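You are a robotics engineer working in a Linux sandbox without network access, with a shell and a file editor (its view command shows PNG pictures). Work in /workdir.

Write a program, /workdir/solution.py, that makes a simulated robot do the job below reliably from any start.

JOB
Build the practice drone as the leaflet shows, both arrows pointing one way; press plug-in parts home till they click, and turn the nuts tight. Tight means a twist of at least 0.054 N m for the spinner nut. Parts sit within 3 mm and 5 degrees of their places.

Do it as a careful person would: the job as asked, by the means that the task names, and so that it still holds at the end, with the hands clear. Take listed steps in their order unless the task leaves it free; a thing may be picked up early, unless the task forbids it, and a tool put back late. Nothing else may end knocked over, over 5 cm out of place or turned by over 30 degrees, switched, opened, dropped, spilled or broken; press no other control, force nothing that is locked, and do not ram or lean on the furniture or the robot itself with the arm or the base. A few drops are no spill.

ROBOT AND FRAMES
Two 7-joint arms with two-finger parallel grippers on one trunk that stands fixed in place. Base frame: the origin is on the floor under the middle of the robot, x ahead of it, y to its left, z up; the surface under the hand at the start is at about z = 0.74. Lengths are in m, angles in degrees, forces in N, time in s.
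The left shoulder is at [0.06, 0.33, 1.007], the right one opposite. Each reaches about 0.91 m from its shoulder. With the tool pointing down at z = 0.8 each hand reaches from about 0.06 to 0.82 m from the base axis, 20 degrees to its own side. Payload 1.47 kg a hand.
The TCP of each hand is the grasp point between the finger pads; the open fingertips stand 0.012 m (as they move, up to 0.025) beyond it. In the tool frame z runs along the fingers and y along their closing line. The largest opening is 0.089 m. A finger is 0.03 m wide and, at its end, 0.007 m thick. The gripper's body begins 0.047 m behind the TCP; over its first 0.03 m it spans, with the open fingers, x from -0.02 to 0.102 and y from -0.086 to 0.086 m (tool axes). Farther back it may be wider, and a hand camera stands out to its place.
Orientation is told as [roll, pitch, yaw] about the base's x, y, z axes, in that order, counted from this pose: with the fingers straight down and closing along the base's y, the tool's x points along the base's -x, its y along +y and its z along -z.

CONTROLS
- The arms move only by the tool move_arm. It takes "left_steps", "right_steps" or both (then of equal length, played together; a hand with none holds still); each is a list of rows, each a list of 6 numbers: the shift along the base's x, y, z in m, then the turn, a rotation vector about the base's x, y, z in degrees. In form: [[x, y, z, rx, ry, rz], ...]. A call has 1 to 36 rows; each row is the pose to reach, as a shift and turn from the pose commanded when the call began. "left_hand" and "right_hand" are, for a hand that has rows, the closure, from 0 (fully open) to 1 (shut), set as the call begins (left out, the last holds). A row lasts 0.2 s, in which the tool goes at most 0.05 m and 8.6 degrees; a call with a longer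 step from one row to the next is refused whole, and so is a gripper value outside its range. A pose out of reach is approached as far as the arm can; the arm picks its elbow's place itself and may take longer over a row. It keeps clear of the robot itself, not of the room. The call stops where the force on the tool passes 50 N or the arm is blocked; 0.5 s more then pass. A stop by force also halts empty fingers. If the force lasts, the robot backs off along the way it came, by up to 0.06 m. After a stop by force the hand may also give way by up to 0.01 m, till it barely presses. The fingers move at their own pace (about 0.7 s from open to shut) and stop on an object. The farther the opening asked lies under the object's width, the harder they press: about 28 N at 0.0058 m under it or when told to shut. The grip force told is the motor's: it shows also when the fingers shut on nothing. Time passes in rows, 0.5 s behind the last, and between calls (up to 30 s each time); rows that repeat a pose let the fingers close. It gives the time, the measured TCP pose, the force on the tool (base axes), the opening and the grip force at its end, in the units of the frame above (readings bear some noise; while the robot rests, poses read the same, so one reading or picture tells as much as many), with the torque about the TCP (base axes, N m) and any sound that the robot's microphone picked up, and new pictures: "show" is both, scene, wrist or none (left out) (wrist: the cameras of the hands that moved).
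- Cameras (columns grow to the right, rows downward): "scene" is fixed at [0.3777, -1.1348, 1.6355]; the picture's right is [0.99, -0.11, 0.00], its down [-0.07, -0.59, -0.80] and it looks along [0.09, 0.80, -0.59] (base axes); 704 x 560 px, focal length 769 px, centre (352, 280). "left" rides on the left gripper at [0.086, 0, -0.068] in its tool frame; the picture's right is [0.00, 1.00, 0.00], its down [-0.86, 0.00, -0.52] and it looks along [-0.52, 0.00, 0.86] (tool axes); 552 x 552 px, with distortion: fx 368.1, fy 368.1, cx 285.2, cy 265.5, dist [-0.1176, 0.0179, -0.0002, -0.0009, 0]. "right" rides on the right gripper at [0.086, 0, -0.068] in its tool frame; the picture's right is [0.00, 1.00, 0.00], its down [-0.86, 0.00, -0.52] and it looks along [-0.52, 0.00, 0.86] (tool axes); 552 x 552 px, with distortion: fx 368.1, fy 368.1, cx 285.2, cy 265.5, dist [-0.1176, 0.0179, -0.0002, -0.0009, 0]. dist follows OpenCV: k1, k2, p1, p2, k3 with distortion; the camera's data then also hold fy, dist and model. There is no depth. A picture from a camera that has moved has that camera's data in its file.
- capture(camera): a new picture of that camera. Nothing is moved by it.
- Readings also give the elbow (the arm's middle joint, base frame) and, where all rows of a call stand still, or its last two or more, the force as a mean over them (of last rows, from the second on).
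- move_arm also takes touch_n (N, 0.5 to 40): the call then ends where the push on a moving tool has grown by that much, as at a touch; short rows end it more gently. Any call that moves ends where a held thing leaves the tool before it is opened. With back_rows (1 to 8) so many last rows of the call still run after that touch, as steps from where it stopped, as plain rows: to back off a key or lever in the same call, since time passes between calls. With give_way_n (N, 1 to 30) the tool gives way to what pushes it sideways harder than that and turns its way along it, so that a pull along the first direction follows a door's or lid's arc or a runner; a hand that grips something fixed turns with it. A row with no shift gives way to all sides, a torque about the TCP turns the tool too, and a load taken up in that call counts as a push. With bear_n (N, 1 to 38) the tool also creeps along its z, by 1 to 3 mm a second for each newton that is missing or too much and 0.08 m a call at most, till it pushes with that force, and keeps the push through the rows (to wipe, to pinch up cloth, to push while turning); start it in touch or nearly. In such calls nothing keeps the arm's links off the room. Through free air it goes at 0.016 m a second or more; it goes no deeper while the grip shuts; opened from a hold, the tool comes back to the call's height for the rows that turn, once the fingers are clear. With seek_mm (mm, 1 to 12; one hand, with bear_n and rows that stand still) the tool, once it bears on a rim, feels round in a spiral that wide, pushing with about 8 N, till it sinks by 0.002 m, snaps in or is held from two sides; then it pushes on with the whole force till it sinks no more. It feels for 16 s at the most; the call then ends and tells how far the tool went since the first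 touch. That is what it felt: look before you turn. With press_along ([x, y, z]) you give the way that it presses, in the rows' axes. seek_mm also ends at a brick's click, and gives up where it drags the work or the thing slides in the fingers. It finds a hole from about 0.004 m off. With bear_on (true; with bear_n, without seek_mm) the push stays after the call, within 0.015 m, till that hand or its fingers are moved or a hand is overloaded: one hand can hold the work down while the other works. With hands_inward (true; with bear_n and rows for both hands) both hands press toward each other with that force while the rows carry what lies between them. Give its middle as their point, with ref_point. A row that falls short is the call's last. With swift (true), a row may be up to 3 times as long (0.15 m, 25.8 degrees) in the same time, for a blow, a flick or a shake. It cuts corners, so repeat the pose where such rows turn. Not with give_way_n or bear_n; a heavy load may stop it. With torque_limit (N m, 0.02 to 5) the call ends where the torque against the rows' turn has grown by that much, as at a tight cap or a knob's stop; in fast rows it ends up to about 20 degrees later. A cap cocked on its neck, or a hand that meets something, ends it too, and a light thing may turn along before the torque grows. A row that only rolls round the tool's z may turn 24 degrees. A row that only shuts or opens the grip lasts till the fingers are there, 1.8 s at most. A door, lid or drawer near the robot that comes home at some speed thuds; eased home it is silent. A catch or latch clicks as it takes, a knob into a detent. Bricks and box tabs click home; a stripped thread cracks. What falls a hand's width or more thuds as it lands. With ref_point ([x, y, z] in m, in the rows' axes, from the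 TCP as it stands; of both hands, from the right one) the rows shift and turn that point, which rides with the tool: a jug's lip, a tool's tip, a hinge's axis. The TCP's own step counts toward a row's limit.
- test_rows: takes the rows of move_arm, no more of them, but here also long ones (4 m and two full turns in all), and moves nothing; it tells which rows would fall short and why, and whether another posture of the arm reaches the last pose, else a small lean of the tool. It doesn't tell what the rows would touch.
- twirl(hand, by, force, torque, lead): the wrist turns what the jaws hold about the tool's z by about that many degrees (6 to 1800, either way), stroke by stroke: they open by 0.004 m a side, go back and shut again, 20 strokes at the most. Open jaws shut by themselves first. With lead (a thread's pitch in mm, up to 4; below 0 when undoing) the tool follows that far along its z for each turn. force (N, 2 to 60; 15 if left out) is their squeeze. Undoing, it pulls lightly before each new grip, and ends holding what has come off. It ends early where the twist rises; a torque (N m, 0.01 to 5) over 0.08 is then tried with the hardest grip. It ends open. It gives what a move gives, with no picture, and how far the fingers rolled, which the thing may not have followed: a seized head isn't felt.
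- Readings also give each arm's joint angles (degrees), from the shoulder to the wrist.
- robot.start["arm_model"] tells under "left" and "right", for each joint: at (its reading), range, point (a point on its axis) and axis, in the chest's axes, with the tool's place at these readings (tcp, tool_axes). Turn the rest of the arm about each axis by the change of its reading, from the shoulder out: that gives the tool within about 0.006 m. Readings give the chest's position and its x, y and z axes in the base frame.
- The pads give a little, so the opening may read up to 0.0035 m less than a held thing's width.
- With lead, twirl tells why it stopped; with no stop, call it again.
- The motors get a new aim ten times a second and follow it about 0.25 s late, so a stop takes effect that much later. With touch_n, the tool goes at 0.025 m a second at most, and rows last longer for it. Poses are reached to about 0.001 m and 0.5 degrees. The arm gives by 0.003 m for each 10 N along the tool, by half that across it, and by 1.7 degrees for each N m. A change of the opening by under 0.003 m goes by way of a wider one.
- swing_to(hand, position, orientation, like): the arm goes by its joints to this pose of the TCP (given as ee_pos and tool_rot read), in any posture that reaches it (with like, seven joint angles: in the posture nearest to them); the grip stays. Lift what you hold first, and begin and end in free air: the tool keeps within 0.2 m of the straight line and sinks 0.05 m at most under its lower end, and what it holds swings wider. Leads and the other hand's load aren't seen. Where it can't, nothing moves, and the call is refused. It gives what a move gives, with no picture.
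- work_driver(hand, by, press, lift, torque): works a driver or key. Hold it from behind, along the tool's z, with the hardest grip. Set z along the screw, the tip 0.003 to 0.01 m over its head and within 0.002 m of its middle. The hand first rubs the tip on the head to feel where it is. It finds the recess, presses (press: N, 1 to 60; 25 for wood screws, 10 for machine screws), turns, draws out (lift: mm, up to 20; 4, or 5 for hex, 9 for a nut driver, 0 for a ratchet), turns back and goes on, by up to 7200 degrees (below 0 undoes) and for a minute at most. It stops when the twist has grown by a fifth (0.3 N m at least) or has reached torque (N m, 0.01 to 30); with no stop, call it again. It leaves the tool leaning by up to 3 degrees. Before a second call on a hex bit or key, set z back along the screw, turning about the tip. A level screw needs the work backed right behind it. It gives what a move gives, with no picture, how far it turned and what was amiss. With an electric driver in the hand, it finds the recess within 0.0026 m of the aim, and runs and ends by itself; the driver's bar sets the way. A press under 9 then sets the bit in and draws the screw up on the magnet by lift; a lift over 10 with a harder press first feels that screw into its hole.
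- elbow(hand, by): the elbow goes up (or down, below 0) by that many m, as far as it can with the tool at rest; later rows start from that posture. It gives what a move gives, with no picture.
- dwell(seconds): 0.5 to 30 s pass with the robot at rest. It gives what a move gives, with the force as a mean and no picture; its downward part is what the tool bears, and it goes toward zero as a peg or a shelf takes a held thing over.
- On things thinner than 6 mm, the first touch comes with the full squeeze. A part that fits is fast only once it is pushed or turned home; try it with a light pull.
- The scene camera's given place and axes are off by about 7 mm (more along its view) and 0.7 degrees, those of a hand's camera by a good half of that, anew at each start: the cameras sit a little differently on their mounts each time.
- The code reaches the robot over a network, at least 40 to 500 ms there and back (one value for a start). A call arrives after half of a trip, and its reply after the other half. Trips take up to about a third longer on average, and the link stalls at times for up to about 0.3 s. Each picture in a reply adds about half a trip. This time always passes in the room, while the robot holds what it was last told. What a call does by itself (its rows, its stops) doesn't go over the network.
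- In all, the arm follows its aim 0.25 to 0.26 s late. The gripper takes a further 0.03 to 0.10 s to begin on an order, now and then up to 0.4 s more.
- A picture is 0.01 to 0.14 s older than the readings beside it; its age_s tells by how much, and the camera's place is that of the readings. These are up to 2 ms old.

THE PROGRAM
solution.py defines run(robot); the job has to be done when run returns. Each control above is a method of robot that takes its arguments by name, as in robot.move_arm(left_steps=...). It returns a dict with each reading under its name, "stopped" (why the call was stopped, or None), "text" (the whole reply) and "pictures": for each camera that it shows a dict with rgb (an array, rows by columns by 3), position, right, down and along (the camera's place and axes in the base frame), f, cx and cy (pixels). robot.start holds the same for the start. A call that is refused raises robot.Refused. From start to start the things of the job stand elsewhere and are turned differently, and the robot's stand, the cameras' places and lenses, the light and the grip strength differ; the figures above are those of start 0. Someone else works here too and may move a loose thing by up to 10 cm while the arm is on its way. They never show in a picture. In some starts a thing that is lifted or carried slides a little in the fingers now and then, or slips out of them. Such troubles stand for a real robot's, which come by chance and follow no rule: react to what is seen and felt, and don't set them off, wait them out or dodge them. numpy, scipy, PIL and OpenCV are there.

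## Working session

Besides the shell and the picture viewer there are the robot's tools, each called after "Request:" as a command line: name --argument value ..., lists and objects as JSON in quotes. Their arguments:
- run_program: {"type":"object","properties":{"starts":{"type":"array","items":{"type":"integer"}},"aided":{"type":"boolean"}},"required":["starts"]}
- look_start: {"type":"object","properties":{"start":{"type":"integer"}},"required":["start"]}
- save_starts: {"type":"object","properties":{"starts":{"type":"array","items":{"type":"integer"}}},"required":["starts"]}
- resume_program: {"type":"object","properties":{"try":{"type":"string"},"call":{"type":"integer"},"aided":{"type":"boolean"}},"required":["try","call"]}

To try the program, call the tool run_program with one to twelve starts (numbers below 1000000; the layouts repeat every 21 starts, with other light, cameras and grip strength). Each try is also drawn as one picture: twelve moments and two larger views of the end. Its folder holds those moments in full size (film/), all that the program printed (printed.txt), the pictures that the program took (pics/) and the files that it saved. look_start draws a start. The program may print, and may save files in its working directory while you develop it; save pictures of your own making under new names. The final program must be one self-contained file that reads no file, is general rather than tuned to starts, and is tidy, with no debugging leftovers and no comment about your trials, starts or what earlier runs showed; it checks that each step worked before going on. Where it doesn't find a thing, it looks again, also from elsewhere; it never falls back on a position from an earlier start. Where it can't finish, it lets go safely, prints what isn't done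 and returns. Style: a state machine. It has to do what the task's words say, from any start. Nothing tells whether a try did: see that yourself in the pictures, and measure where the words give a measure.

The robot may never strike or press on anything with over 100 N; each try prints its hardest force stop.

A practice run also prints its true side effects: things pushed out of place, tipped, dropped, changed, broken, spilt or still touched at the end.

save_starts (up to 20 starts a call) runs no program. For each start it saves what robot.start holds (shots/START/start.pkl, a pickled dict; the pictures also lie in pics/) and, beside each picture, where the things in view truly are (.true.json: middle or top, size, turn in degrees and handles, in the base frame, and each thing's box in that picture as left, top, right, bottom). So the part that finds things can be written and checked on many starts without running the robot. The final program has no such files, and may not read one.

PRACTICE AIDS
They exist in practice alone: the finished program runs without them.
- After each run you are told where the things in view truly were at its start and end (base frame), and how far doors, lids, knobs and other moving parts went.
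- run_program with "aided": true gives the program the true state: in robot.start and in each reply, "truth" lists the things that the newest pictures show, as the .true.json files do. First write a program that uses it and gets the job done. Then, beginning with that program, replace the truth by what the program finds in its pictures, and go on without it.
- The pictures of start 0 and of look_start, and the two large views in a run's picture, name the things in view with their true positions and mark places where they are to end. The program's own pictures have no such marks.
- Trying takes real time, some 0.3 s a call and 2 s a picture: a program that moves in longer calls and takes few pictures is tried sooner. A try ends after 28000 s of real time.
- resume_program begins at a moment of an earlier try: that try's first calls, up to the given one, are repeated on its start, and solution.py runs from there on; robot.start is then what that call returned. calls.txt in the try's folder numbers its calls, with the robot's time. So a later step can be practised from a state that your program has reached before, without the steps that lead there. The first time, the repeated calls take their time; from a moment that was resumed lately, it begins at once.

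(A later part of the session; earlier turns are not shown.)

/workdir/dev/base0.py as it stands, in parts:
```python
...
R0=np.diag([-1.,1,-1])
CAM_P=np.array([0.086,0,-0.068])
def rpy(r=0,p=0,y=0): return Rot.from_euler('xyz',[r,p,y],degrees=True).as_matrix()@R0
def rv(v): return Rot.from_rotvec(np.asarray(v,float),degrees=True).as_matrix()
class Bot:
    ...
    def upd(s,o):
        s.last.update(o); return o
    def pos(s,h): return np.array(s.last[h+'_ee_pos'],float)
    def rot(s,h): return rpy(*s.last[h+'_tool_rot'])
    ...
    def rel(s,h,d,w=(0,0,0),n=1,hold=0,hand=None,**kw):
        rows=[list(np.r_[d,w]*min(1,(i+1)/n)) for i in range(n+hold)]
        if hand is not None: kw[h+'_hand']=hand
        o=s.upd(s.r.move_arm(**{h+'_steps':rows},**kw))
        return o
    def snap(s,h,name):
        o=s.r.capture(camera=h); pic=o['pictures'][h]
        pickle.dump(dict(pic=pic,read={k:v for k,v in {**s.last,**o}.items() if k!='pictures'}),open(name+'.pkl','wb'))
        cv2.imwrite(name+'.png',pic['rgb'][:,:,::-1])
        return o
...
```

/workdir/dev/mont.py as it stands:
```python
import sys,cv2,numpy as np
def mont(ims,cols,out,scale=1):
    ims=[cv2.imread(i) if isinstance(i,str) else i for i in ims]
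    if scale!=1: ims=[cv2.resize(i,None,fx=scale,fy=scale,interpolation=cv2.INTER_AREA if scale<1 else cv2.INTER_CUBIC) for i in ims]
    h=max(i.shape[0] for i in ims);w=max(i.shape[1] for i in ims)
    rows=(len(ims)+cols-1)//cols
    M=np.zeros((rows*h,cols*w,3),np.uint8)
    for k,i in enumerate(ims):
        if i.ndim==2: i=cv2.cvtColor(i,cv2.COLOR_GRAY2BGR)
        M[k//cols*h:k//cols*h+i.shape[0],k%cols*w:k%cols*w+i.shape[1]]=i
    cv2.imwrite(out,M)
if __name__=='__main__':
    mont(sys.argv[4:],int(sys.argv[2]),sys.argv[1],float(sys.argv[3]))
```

View /workdir/tmp/a.png

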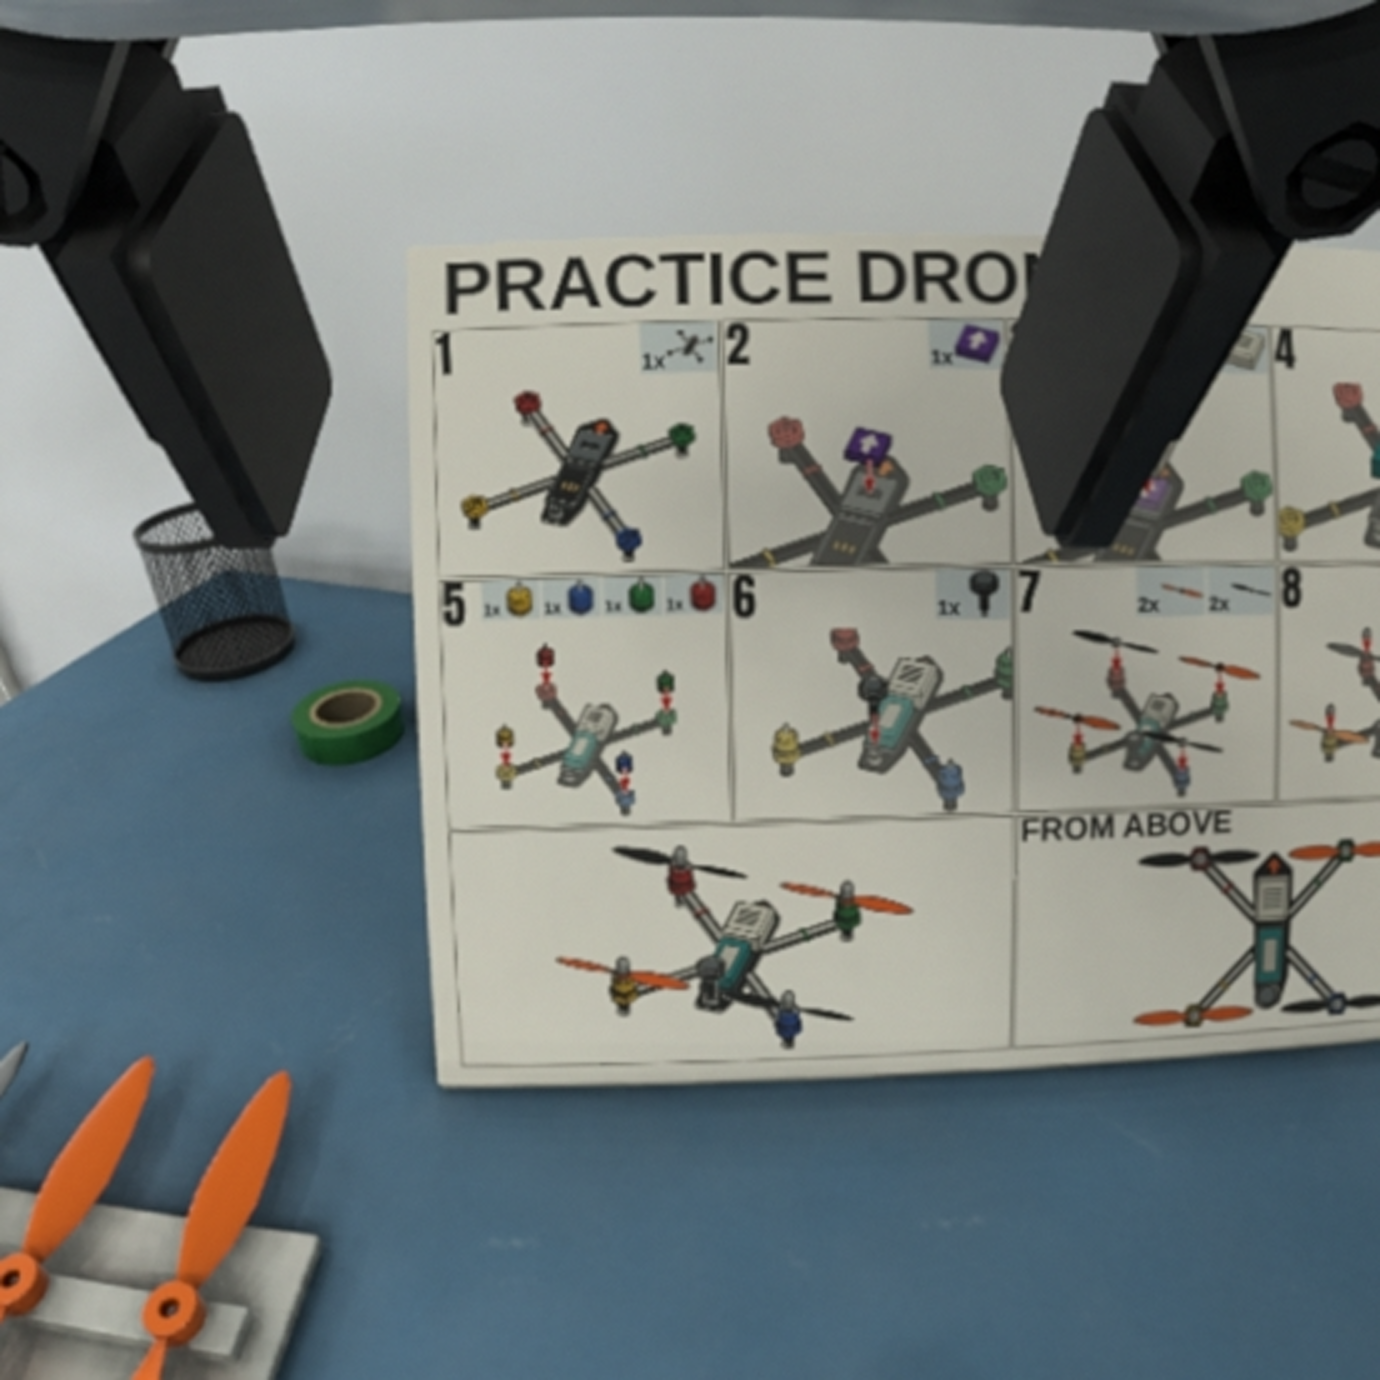

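```bash
cd /workdir; cat >> dev/base0.py <<'E'
class Kin:
    def __init__(s,m,chest):
        s.at=np.array(m['at']);s.pt=np.array(m['point'])+chest;s.ax=np.array(m['axis'],float)
        s.ax/=np.linalg.norm(s.ax,axis=1)[:,None]
        s.tcp=np.array(m['tcp'])+chest; s.R=np.array(m['tool_axes']).T; s.rng=np.array(m['range'])
        s.sg=np.sign(s.ax[0][2])
    def fk(s,q,jac=False):
        R=np.eye(3);t=np.zeros(3);A=[];P=[]
        for i in range(7):
            a=R@s.ax[i];p=R@s.pt[i]+t;A.append(a);P.append(p)
            Q=rv(a*(q[i]-s.at[i]));R=Q@R;t=Q@(t-p)+p
        e=R@s.tcp+t
        if jac: return e,R@s.R,np.r_[np.cross(A,e-np.array(P)).T,np.array(A).T]
        return e,R@s.R
    def ik(s,p,R):
        az=np.degrees(np.arctan2(p[1]-s.pt[0][1],p[0]-s.pt[0][0]))
        yaw=np.degrees(np.arctan2(-R[0,1],R[1,1]))
        q=np.array([s.sg*az,20,0,100,0,60,s.sg*((az-yaw)%360-180)])
        for it in range(60):
            e,Q,J=s.fk(q,True)
            err=np.r_[p-e,Rot.from_matrix(R@Q.T).as_rotvec()]
            W=np.array([1,1,1,.3,.3,.3]);J=J*W[:,None];err*=W
            if np.linalg.norm(err)<1e-5: break
            J[:,2]=0
            dq=J.T@np.linalg.solve(J@J.T+1e-4*np.eye(6),err)
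            q+=np.clip(np.degrees(dq),-15,15)
        return q,np.linalg.norm(err)
def swing(b,h,p,R):
    k=Kin(b.r.start['arm_model'][h],np.array(b.r.start['chest position']))
    q,e=k.ik(np.array(p,float),R)
    q=np.clip(q,k.rng[:,0]+3,k.rng[:,1]-3)
    try:
        o=b.upd(b.r.swing_to(hand=h,position=[float(x) for x in p],orientation=list(Rot.from_matrix(R@R0).as_euler('xyz',degrees=True)),like=list(q)))
    except b.r.Refused as ex:
        print('REFUSED',ex,np.round(p,3),q.round(1),e); return None
    print('swing t',o['time_s'],'ik',q.round(1),round(e,4),'got',o[h+'_joint angles'],'err mm',((b.pos(h)-p)*1e3).round(1),Rot.from_matrix(b.rot(h)@R.T).as_rotvec(degrees=True).round(1),o['stopped'])
    return o
def slook(b,h,target,dist,pitch,yaw,name):
    R=rpy(0,pitch,yaw); a=R@np.array([-0.5177,0,0.8556])
    p=np.array(target)-a*dist-R@CAM_P
    if swing(b,h,p+[0,0,0.08],R) is None: return
    b.rel(h,[0,0,-0.08],n=3,hold=1)
    o=b.snap(h,name)
    b.rel(h,[0,0,0.08],n=2)
    return o
E
cat > dev/e2.py <<'E'
def run(robot):
    b=Bot(robot); t=time.time()
    A=np.array([0.772,0.34,0.74]);B=np.array([0.9385,-0.02,0.74]);up=np.array([0.125,0.055,0.3])
    swing(b,'right',[0.4,-0.4,1.0],rpy(0,0,-90))
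    k=1
    for v in (0.7,0.3):
        for u in (0.25,0.5,0.78):
            slook(b,'left',A+(B-A)*u+up*v,0.2,-25,24.7,'leaf%d'%k);k+=1
    print(time.time()-t)
    swing(b,'left',[0.5,0.3,1.0],rpy(0,0,90))
    slook(b,'left',[0.602,0.26,0.76],0.14,31,90,'mot1')
    slook(b,'left',[0.602,0.26,0.76],0.15,0,-90,'mot2')
    slook(b,'left',[0.46,0.542,0.75],0.12,-30,-170,'mot3')
    slook(b,'left',[0.639,0.395,0.76],0.15,31,15,'prop1')
    slook(b,'left',[0.653,0.343,0.76],0.14,-30,105,'prop2')
    swing(b,'left',[0.4,0.5,1.0],rpy(0,0,90))
    slook(b,'right',[0.551,0.032,0.77],0.30,31,-90,'fr0')
    slook(b,'right',[0.551,0.0,0.77],0.15,31,-90,'fr1')
    slook(b,'right',[0.551,0.08,0.77],0.15,31,-90,'fr2')
    slook(b,'right',[0.551,0.032,0.77],0.15,-25,0,'fr3')
    slook(b,'right',[0.445,-0.075,0.77],0.13,31,-90,'fr4')
    slook(b,'right',[0.445,-0.075,0.76],0.12,-30,0,'fr5')
    swing(b,'right',[0.45,-0.2,0.95],rpy(0,0,-30))
    slook(b,'right',[0.392,-0.101,0.75],0.13,-30,0,'nut1')
    swing(b,'right',[0.45,-0.2,0.95],rpy(0,0,-30))
    slook(b,'right',[0.416,-0.306,0.78],0.16,-30,-30,'mast1')
    slook(b,'right',[0.409,-0.439,0.75],0.12,-30,60,'fc1')
    slook(b,'right',[0.736,-0.419,0.75],0.14,-30,30,'can1')
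    slook(b,'right',[0.604,-0.191,0.75],0.14,-30,60,'bat1')
    slook(b,'right',[0.468,-0.281,0.75],0.22,31,90,'hold1')
    print(time.time()-t)
E
cat dev/base0.py dev/e2.py > solution.py
```

```text
(no output)
```

Request:
run_program --starts '[0]' --aided true

```text
start 0: the program ran to its end; ended at 99 s after 79 calls; force stops 0; side effects: none; picture: runs/004_start0/film.png
truly, at the start (base frame, m): practice drone frame middle [0.551, 0.032, 0.761], turned 179.0 degrees; black propeller middle [0.612, 0.5, 0.761], turned 15.0 degrees; orange propeller middle [0.639, 0.395, 0.761], turned 15.0 degrees; black propeller middle [0.626, 0.447, 0.761], turned 15.0 degrees; orange propeller middle [0.653, 0.343, 0.761], turned 15.0 degrees; red motor middle [0.35, 0.47, 0.763], turned -163.0 degrees; green motor middle [0.46, 0.542, 0.763], turned -59.0 degrees; blue motor middle [0.602, 0.26, 0.763], turned -10.0 degrees; yellow motor middle [0.4, 0.606, 0.763], turned -96.0 degrees; spinner nut middle [0.392, -0.101, 0.751], turned 153.0 degrees; spinner nut middle [0.401, 0.048, 0.751], turned -93.0 degrees; spinner nut middle [0.365, -0.371, 0.751], turned -77.0 degrees; spinner nut middle [0.475, -0.284, 0.759], turned 132.0 degrees; flight controller middle [0.409, -0.439, 0.749], turned -69.0 degrees; white canopy middle [0.736, -0.419, 0.753], turned -136.0 degrees; flight battery middle [0.604, -0.191, 0.752], turned 95.0 degrees
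truly, at the end (base frame, m): practice drone frame middle [0.551, 0.032, 0.761], turned 179.0 degrees; black propeller middle [0.612, 0.5, 0.761], turned 15.0 degrees; orange propeller middle [0.639, 0.395, 0.761], turned 15.0 degrees; black propeller middle [0.626, 0.447, 0.761], turned 15.0 degrees; orange propeller middle [0.653, 0.343, 0.761], turned 15.0 degrees; red motor middle [0.35, 0.47, 0.763], turned -163.0 degrees; green motor middle [0.543, 0.55, 0.763], turned -52.0 degrees; blue motor middle [0.602, 0.26, 0.763], turned -10.0 degrees; spinner nut middle [0.392, -0.101, 0.751], turned 153.0 degrees; spinner nut middle [0.401, 0.048, 0.751], turned -93.0 degrees; spinner nut middle [0.365, -0.371, 0.751], turned -77.0 degrees; spinner nut middle [0.475, -0.284, 0.759], turned 132.0 degrees; flight controller middle [0.409, -0.439, 0.749], turned -69.0 degrees; white canopy middle [0.736, -0.419, 0.753], turned -136.0 degrees; flight battery middle [0.604, -0.191, 0.752], turned 95.0 degrees; antenna mast middle [0.416, -0.306, 0.778], turned -123.0 degrees
6.6, -27.6, 79.9, -56.0] err mm [-0.4 -0.  -0.8] [0.2 0.1 0. ] None
swing t 38.4 ik [ -26.6  -18.4    0.   130.2   -0.    68.3 -116.6] 0.0 got [-24.5, -18.5, -1.8, 130.1, -0.6, 68.3, -115.9] err mm [-0.4 -0.6  0.2] [0. 0. 0.] None
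swing t 40.1 ik [ 23.9  10.7   0.   97.6  32.2  62.2 -79. ] 0.0 got [22.2, 10.8, 2.1, 97.3, 31.3, 62.1, -78.2] err mm [-0.3  1.6  0.4] [-0.3  0.  -0.1] None
swing t 44.0 ik [ 22.4  17.1   0.  112.6  41.7  45.7 -96.1] 0.0 got [18.2, 17.2, 4.6, 112.5, 40.0, 45.4, -95.3] err mm [-0.7  0.3 -0.3] [-0.   0.2  0.3] None
swing t 47.6 ik [ 30.3  22.9   0.  104.9  40.7  43.  -87.9] 0.0 got [28.7, 23.1, 1.8, 104.7, 39.6, 43.0, -87.3] err mm [ 0.5 -0.2 -0.4] [-0.1  0.1  0.2] None
swing t 52.3 ik [  41.1   16.4    0.   112.7  -29.    35.  -117.2] 0.0 got [39.9, 16.5, 1.3, 112.6, -29.6, 35.3, -116.9] err mm [0.2 0.2 0.2] [0. 0. 0.] None
swing t 57.3 ik [  19.2   -1.9    0.   139.6   47.2   41.6 -106.8] 0.0 got [18.1, -1.8, 1.0, 139.5, 47.2, 41.6, -106.8] err mm [ 0.2 -0.2 -0.1] [ 0.   0.  -0.1] None
swing t 62.6 ik [  35.4   -3.9    0.   144.2  -50.4   22.1 -100.1] 0.0 got [33.6, -4.0, 1.8, 144.4, -50.7, 21.9, -100.0] err mm [-0.5 -0.5 -0.2] [-0.1 -0.2  0.1] None
swing t 67.0 ik [  18.4  -10.     0.   130.6    0.    59.3 -131.6] 0.0 got [19.6, -10.0, -1.2, 130.6, -0.2, 59.5, -131.7] err mm [-0.5 -0.5  0.2] [0.  0.1 0.2] None
swing t 68.8 ik [ 38.1 -15.4   0.  156.3 -52.1  23.  -96.1] 0.0 got [36.8, -15.4, 1.4, 156.3, -51.7, 22.9, -96.3] err mm [0.1 0.3 0.5] [-0.1 -0.1 -0.2] None
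swing t 73.3 ik [  18.4  -10.     0.   130.6    0.    59.3 -131.6] 0.0 got [19.3, -10.0, -0.8, 130.6, -0.3, 59.3, -131.3] err mm [ 0.3 -0.5  0.2] [-0.1 -0.2 -0.1] None
swing t 74.8 ik [  16.1  -39.4    0.   166.2  -36.6   37.2 -107.4] 0.0 got [15.6, -39.5, 0.5, 166.2, -35.9, 37.2, -107.9] err mm [-0.5 -0.8 -0.1] [-0.   0.1 -0.1] None
swing t 81.4 ik [-31.5  -9.7   0.  147.3  40.1  50.9  60.4] 0.0 got [-30.0, -9.7, -1.3, 147.3, 39.8, 50.5, 60.6] err mm [ 0.3 -0.2 -0.4] [-0.3 -0.1  0. ] None
swing t 86.5 ik [-12.1  30.8   0.   97.2  36.5  34.4 110.5] 0.0 got [-11.3, 30.7, -1.0, 97.3, 37.2, 34.5, 110.2] err mm [-0.7 -0.6  0.2] [ 0.  -0.  -0.1] None
swing t 91.3 ik [  7.8  12.6   0.  122.5  45.   34.   92.1] 0.0 got [7.1, 12.5, 0.7, 122.5, 45.1, 33.9, 92.1] err mm [-0.3  0.3  0.3] [ 0.2 -0.1 -0.1] None
swing t 96.1 ik [ 26.5   1.    0.  121.  -28.5  75.  128.2] 0.0 got [23.8, 1.0, 2.6, 120.9, -28.4, 75.0, 127.9] err mm [-0.2 -0.   0.3] [0.2 0.2 0.2] None
57.73256802558899
```

```bash
cd /workdir; head -c 2500 runs/004_start0/printed.txt; cd runs/004_start0; python3 - <<'E'
import sys;sys.path.insert(0,'/workdir/dev')
from mont import *
import os
mont([cv2.imread(f'leaf{k}.png')[::-1,::-1] for k in range(1,7) if os.path.exists(f'leaf{k}.png')],3,'/workdir/tmp/a.png',1.2)
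mont([f'fr{k}.png' for k in range(6)],3,'/workdir/tmp/b.png',1.2)
mont([f'{k}.png' for k in 'mot1 mot2 mot3 prop1 prop2 nut1'.split()],3,'/workdir/tmp/c.png',1.2)
mont([f'{k}.png' for k in 'mast1 fc1 can1 bat1 hold1'.split()],3,'/workdir/tmp/d.png',1.2)
E
```

```text
swing t 2.0 ik [ -11.6  -25.1    0.   135.7    0.    69.4 -101.6] 0.0 got [-10.3, -25.2, -1.2, 135.8, -0.4, 69.4, -101.2] err mm [-0.4  0.   0.1] [ 0.1 -0.1 -0.1] None
REFUSED it found no way there; nothing moved [0.847 0.264 1.116] [   9.6   71.5    0.    10.   -14.1  103.2 -152.2] 0.12594009980617382
REFUSED it found no way there; nothing moved [0.889 0.174 1.116] [  19.2   86.1    0.    10.   -20.6  135.9 -147.3] 0.49182615125655615
REFUSED it found no way there; nothing moved [0.935 0.073 1.116] [  27.4  101.1    0.    10.   -42.   150.  -172. ] 0.7511981283796264
swing t 9.1 ik [  10.6   41.4    0.    60.7  -16.7   58.1 -138.3] 0.0 got [9.5, 41.7, 2.0, 60.2, -18.1, 58.8, -137.9] err mm [ 0.  -0.6 -0.2] [-0.1  0.2 -0.1] None
REFUSED it found no way there; nothing moved [0.839 0.152 0.996] [  17.9   77.9    0.    10.   -15.9   86.  -139.8] 0.0210569422819368
REFUSED it found no way there; nothing moved [0.885 0.051 0.996] [  26.5   96.2    0.    10.   -22.9  117.4 -141.1] 0.4406113626964469
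6.206432342529297
swing t 14.1 ik [  3.9  -6.6   0.  118.8   0.   67.8 -86.1] 0.0 got [4.6, -6.8, -0.6, 118.9, -0.2, 67.7, -85.9] err mm [-0.4  0.   0.4] [ 0.1 -0.2 -0. ] None
swing t 15.5 ik [  -7.8   22.7    0.   105.3   35.4   61.8 -117.7] 0.0 got [-9.1, 22.8, 1.4, 105.1, 34.8, 61.8, -117.4] err mm [0.3 0.5 0.2] [-0.  -0.  -0.1] None
swing t 23.4 ik [  8.2  18.3   0.  104.7   0.   57.   98.2] 0.0 got [11.2, 18.4, -3.4, 104.7, 1.5, 57.0, 97.1] err mm [-0.4  0.4 -0.1] [-0.2  0.1 -0. ] None
swing t 29.1 ik [-24.3  25.6   0.   98.2  -7.1  85.5 -11.9] 0.0 got [-21.8, 25.5, -2.9, 98.3, -6.2, 85.3, -12.5] err mm [-0.1  0.3 -0.3] [ 0.2 -0.1  0.1] None
REFUSED it found no way there; nothing moved [0.676 0.405 0.887] [  -9.    98.     0.    10.     5.3  150.  -171.4] 0.25621633729837967
swing t 33.6 ik [ 10.2  38.7   0.   76.6 -27.4  79.8 -56.2] 0.0 got [10.2, 38.8, 0.1, 76.6, -27.6, 79.9, -56.0] err mm [-0.4 -0.  -0.8] [0.2 0.1 0. ] None
swing t 38.4 ik [ -26.6  -18.4    0.   130.2   -0.    68.3 -116.6] 0.0 got [-24.5, -18.5, -1.8, 130.1, -0.6, 68.3, -115.9] err mm [-0.4 -0.6  0.2] [0. 0. 0.] None
swing t 40.1 ik [ 23.9  10.7   0.   97.6  32.2  62.2 -79. ] 0.0 got [22.2, 10.8, 2.1, 97.3, 31.3, 62.1, -78.2] err mm [-0.3  1.6  0.4] [-0.3  0.  -0.1] None
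swing t 44.0 ik [ 22.4  17.1   0.  112.6  41.7  45.7 -96.1] 0.0 got [18.2, 17.2, 4.6, 112.5, 40.0, 45.4, -95.3] err mm [-0.7  0.3 -0.3] [-0.   0.2  0.3] None
swing t 47.6 ik [ 30.3  22.9   0.  104.9  40.7  43.  -87.9] 0.0 got[ WARN:0@0.168] global loadsave.cpp:275 findDecoder imread_('prop1.png'): can't open/read file: check file path/integrity
Traceback (most recent call last):
  File "<stdin>", line 6, in <module>
  File "/workdir/dev/mont.py", line 4, in mont
    if scale!=1: ims=[cv2.resize(i,None,fx=scale,fy=scale,interpolation=cv2.INTER_AREA if scale<1 else cv2.INTER_CUBIC) for i in ims]
                      ~~~~~~~~~~^^^^^^^^^^^^^^^^^^^^^^^^^^^^^^^^^^^^^^^^^^^^^^^^^^^^^^^^^^^^^^^^^^^^^^^^^^^^^^^^^^^^^^^
cv2.error: OpenCV(4.12.0) /io/opencv/modules/imgproc/src/resize.cpp:4208: error: (-215:Assertion failed) !ssize.empty() in function 'resize'
```

View /workdir/tmp/a.png

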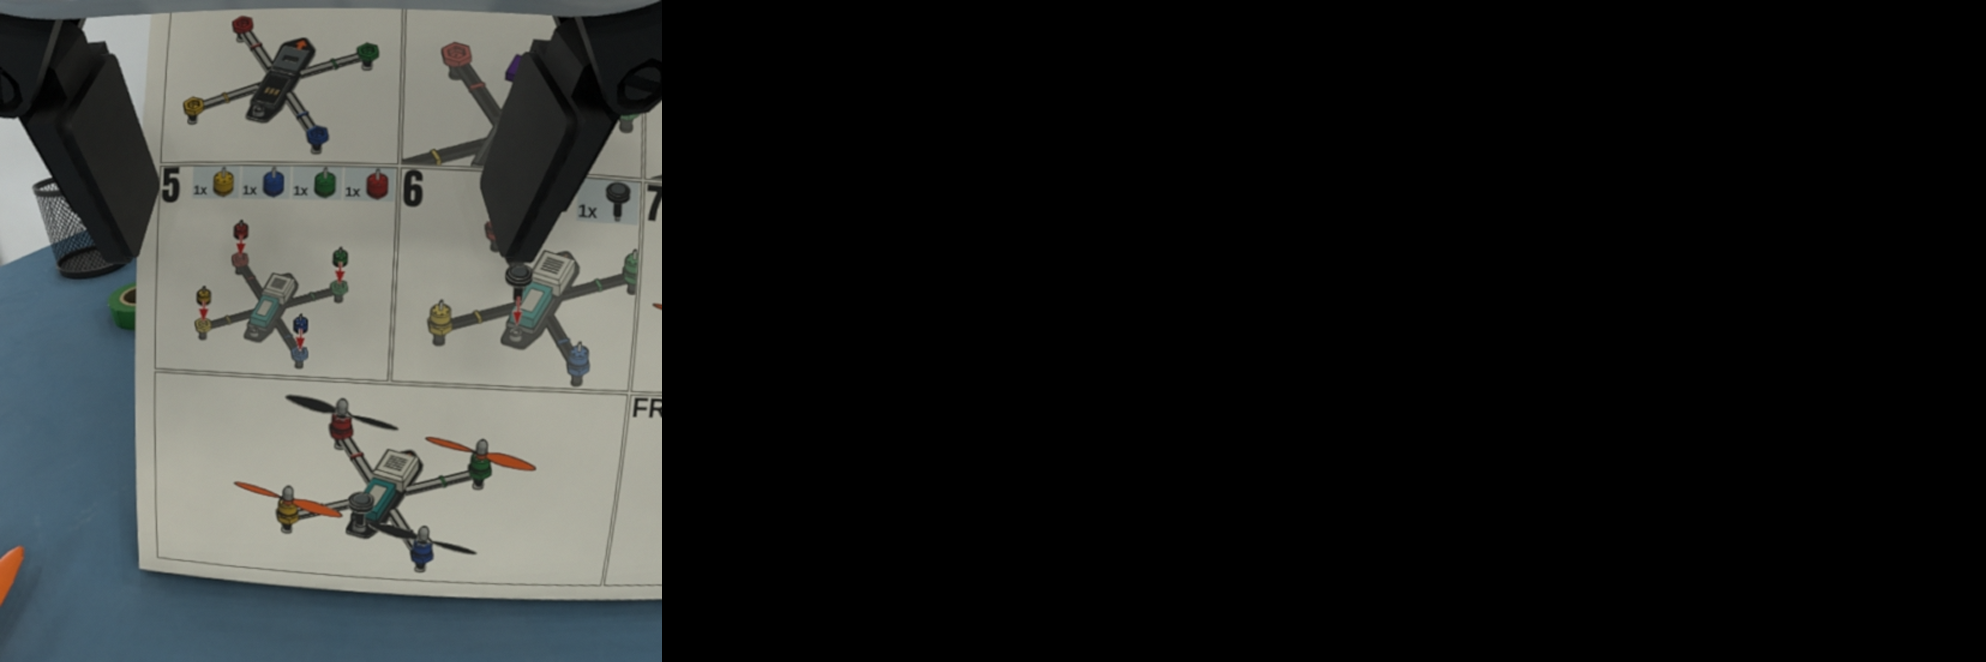

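View /workdir/tmp/b.png

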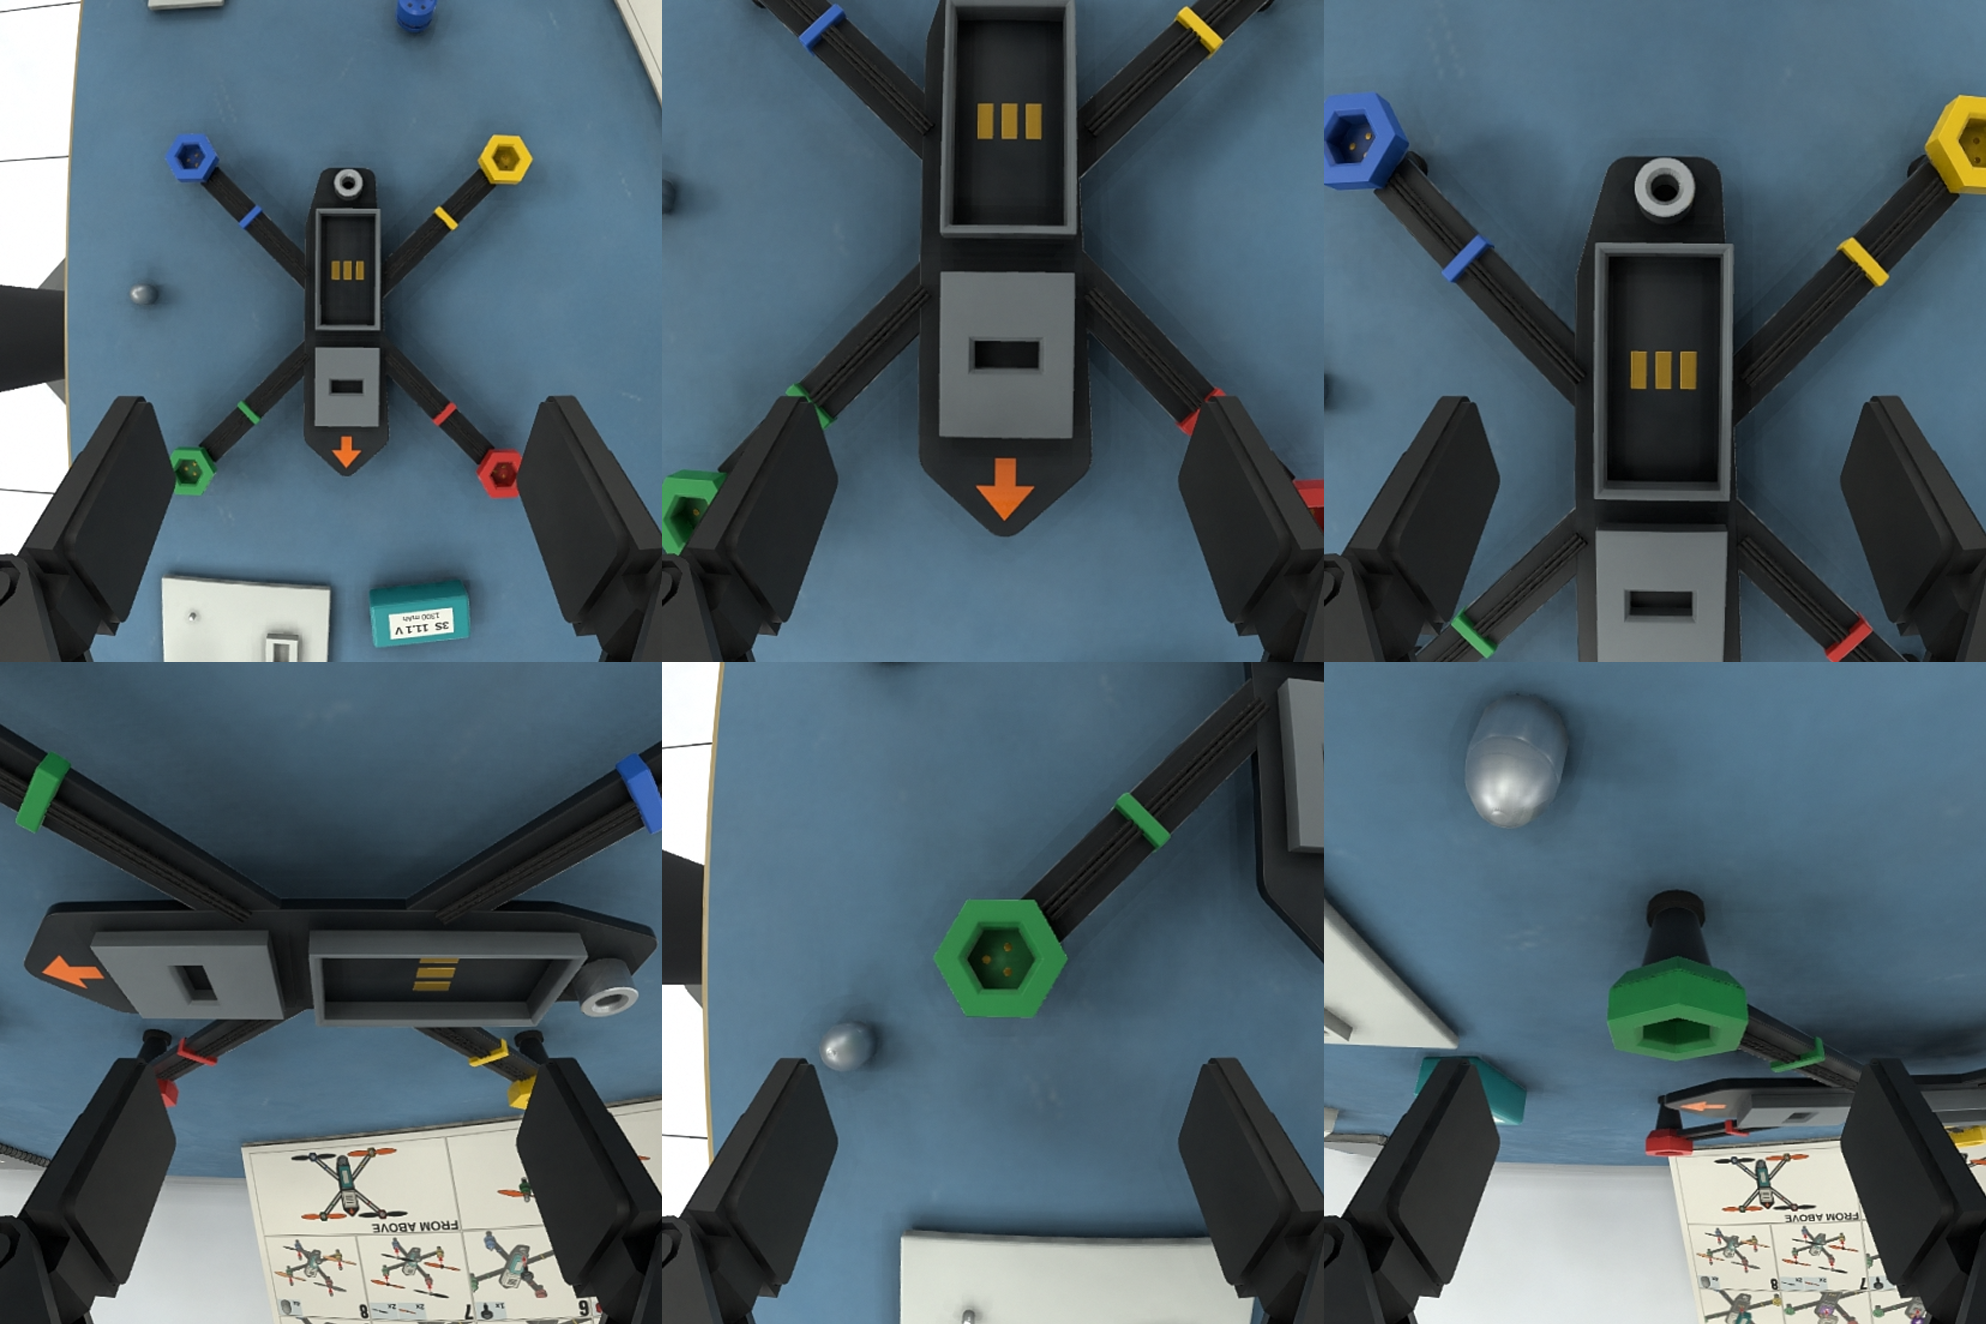

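View /workdir/tmp/c.png

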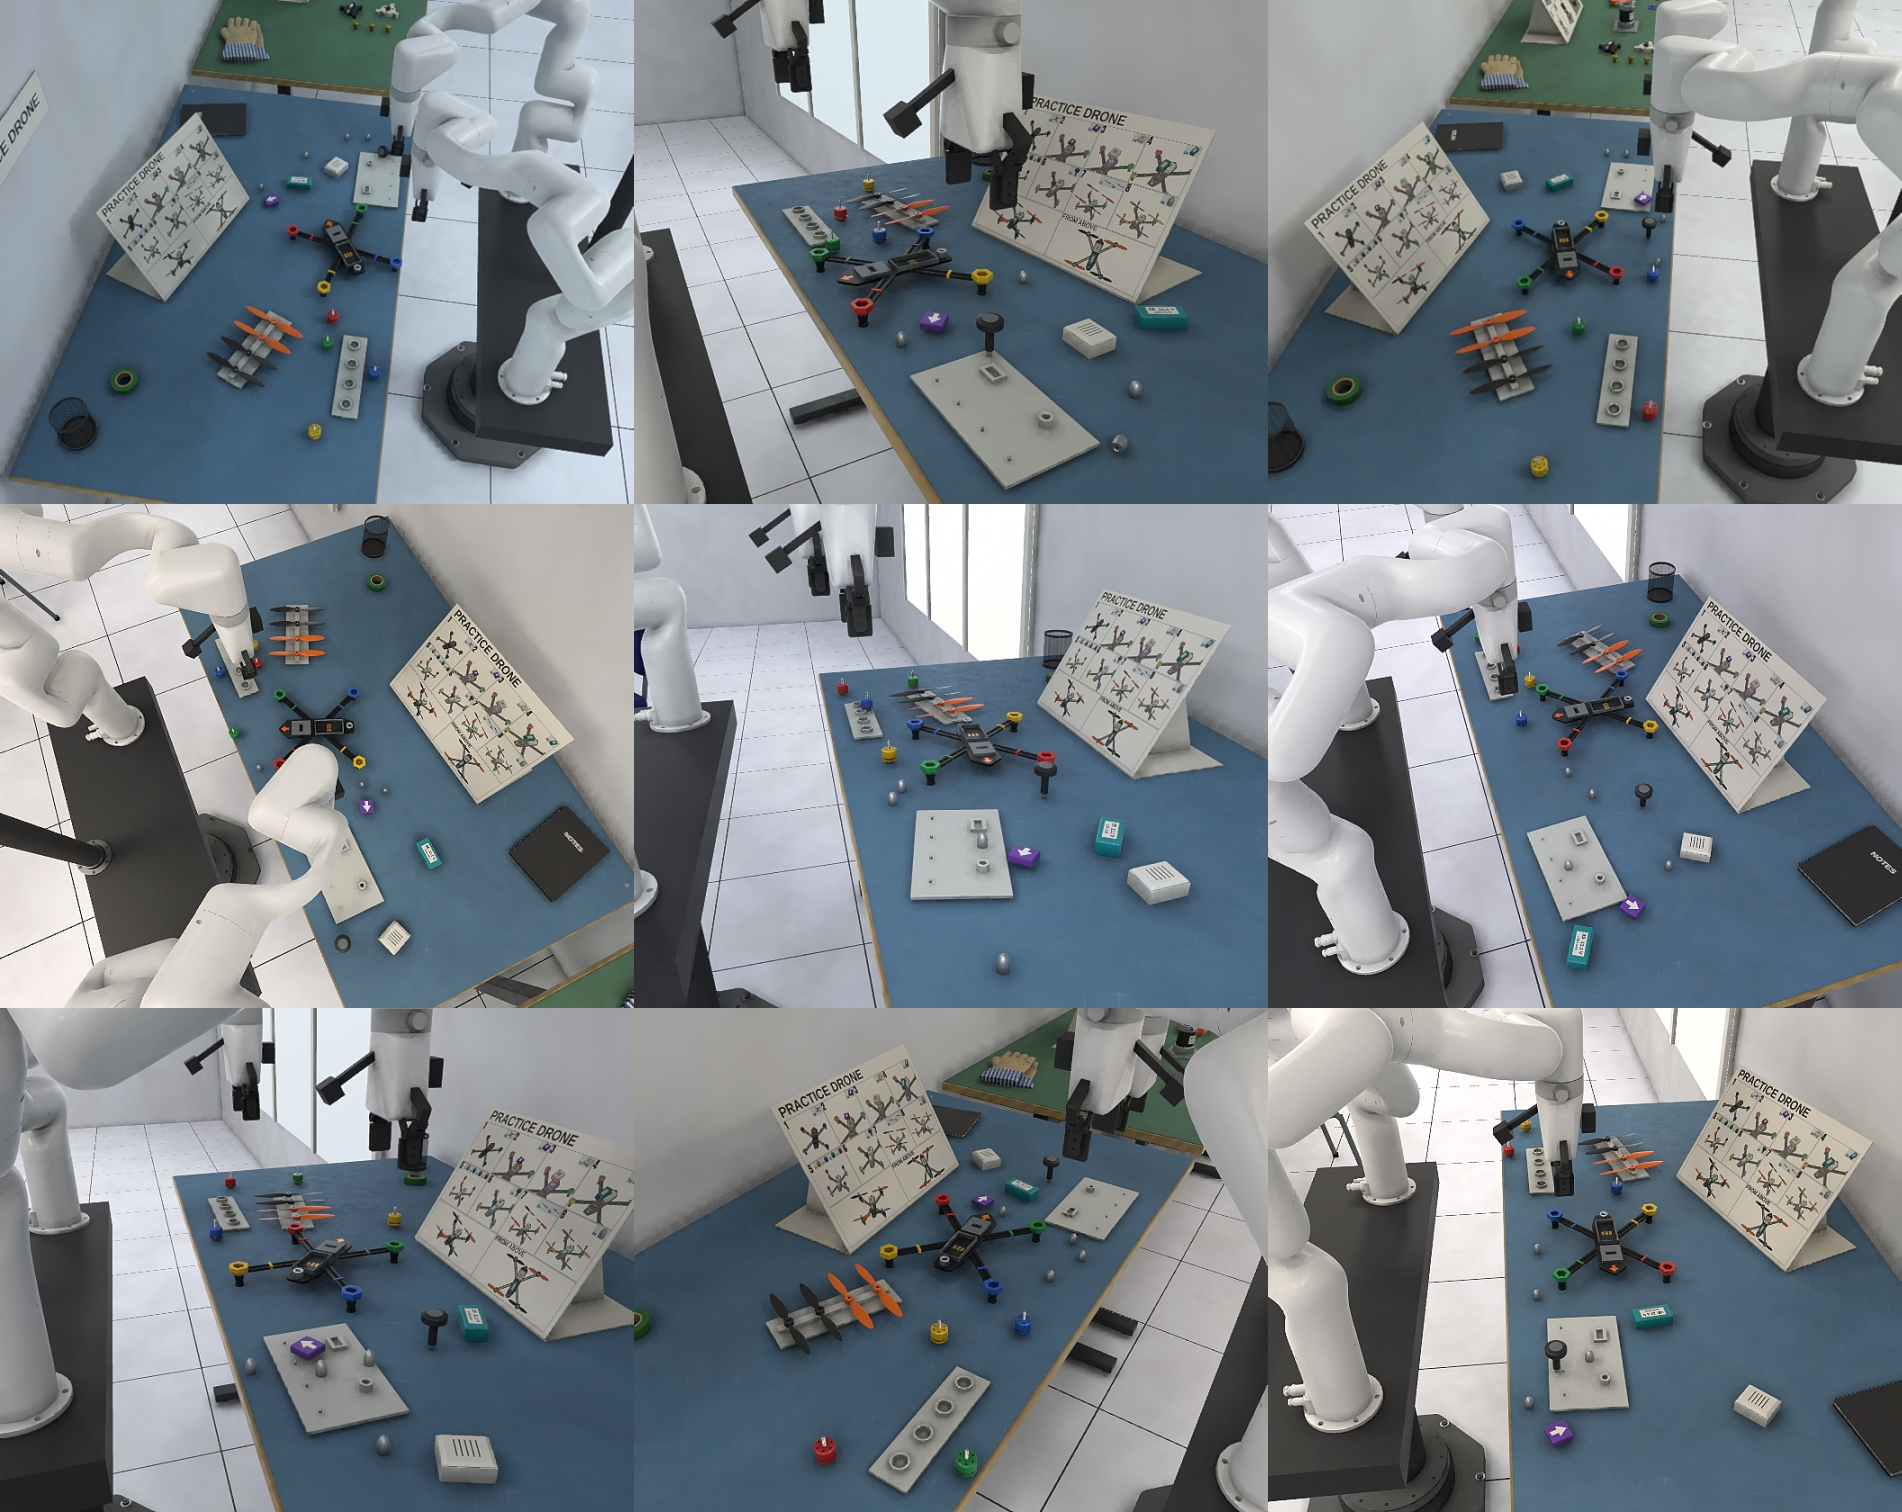

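View /workdir/tmp/d.png

```text
The path /workdir/tmp/d.png does not exist. Please provide a valid path.
```

```bash
cd /workdir/runs/004_start0; python3 - <<'E'
import sys;sys.path.insert(0,'/workdir/dev')
from mont import *
mont([cv2.imread(f'{k}.png')[::-1,::-1] for k in 'mot1 mot2 mot3 prop2 nut1'.split()],3,'/workdir/tmp/c.png',1.2)
mont([cv2.imread(f'{k}.png')[::-1,::-1] for k in 'mast1 fc1 can1 bat1 hold1'.split()],3,'/workdir/tmp/d.png',1.2)
E
```

```text
(no output)
```

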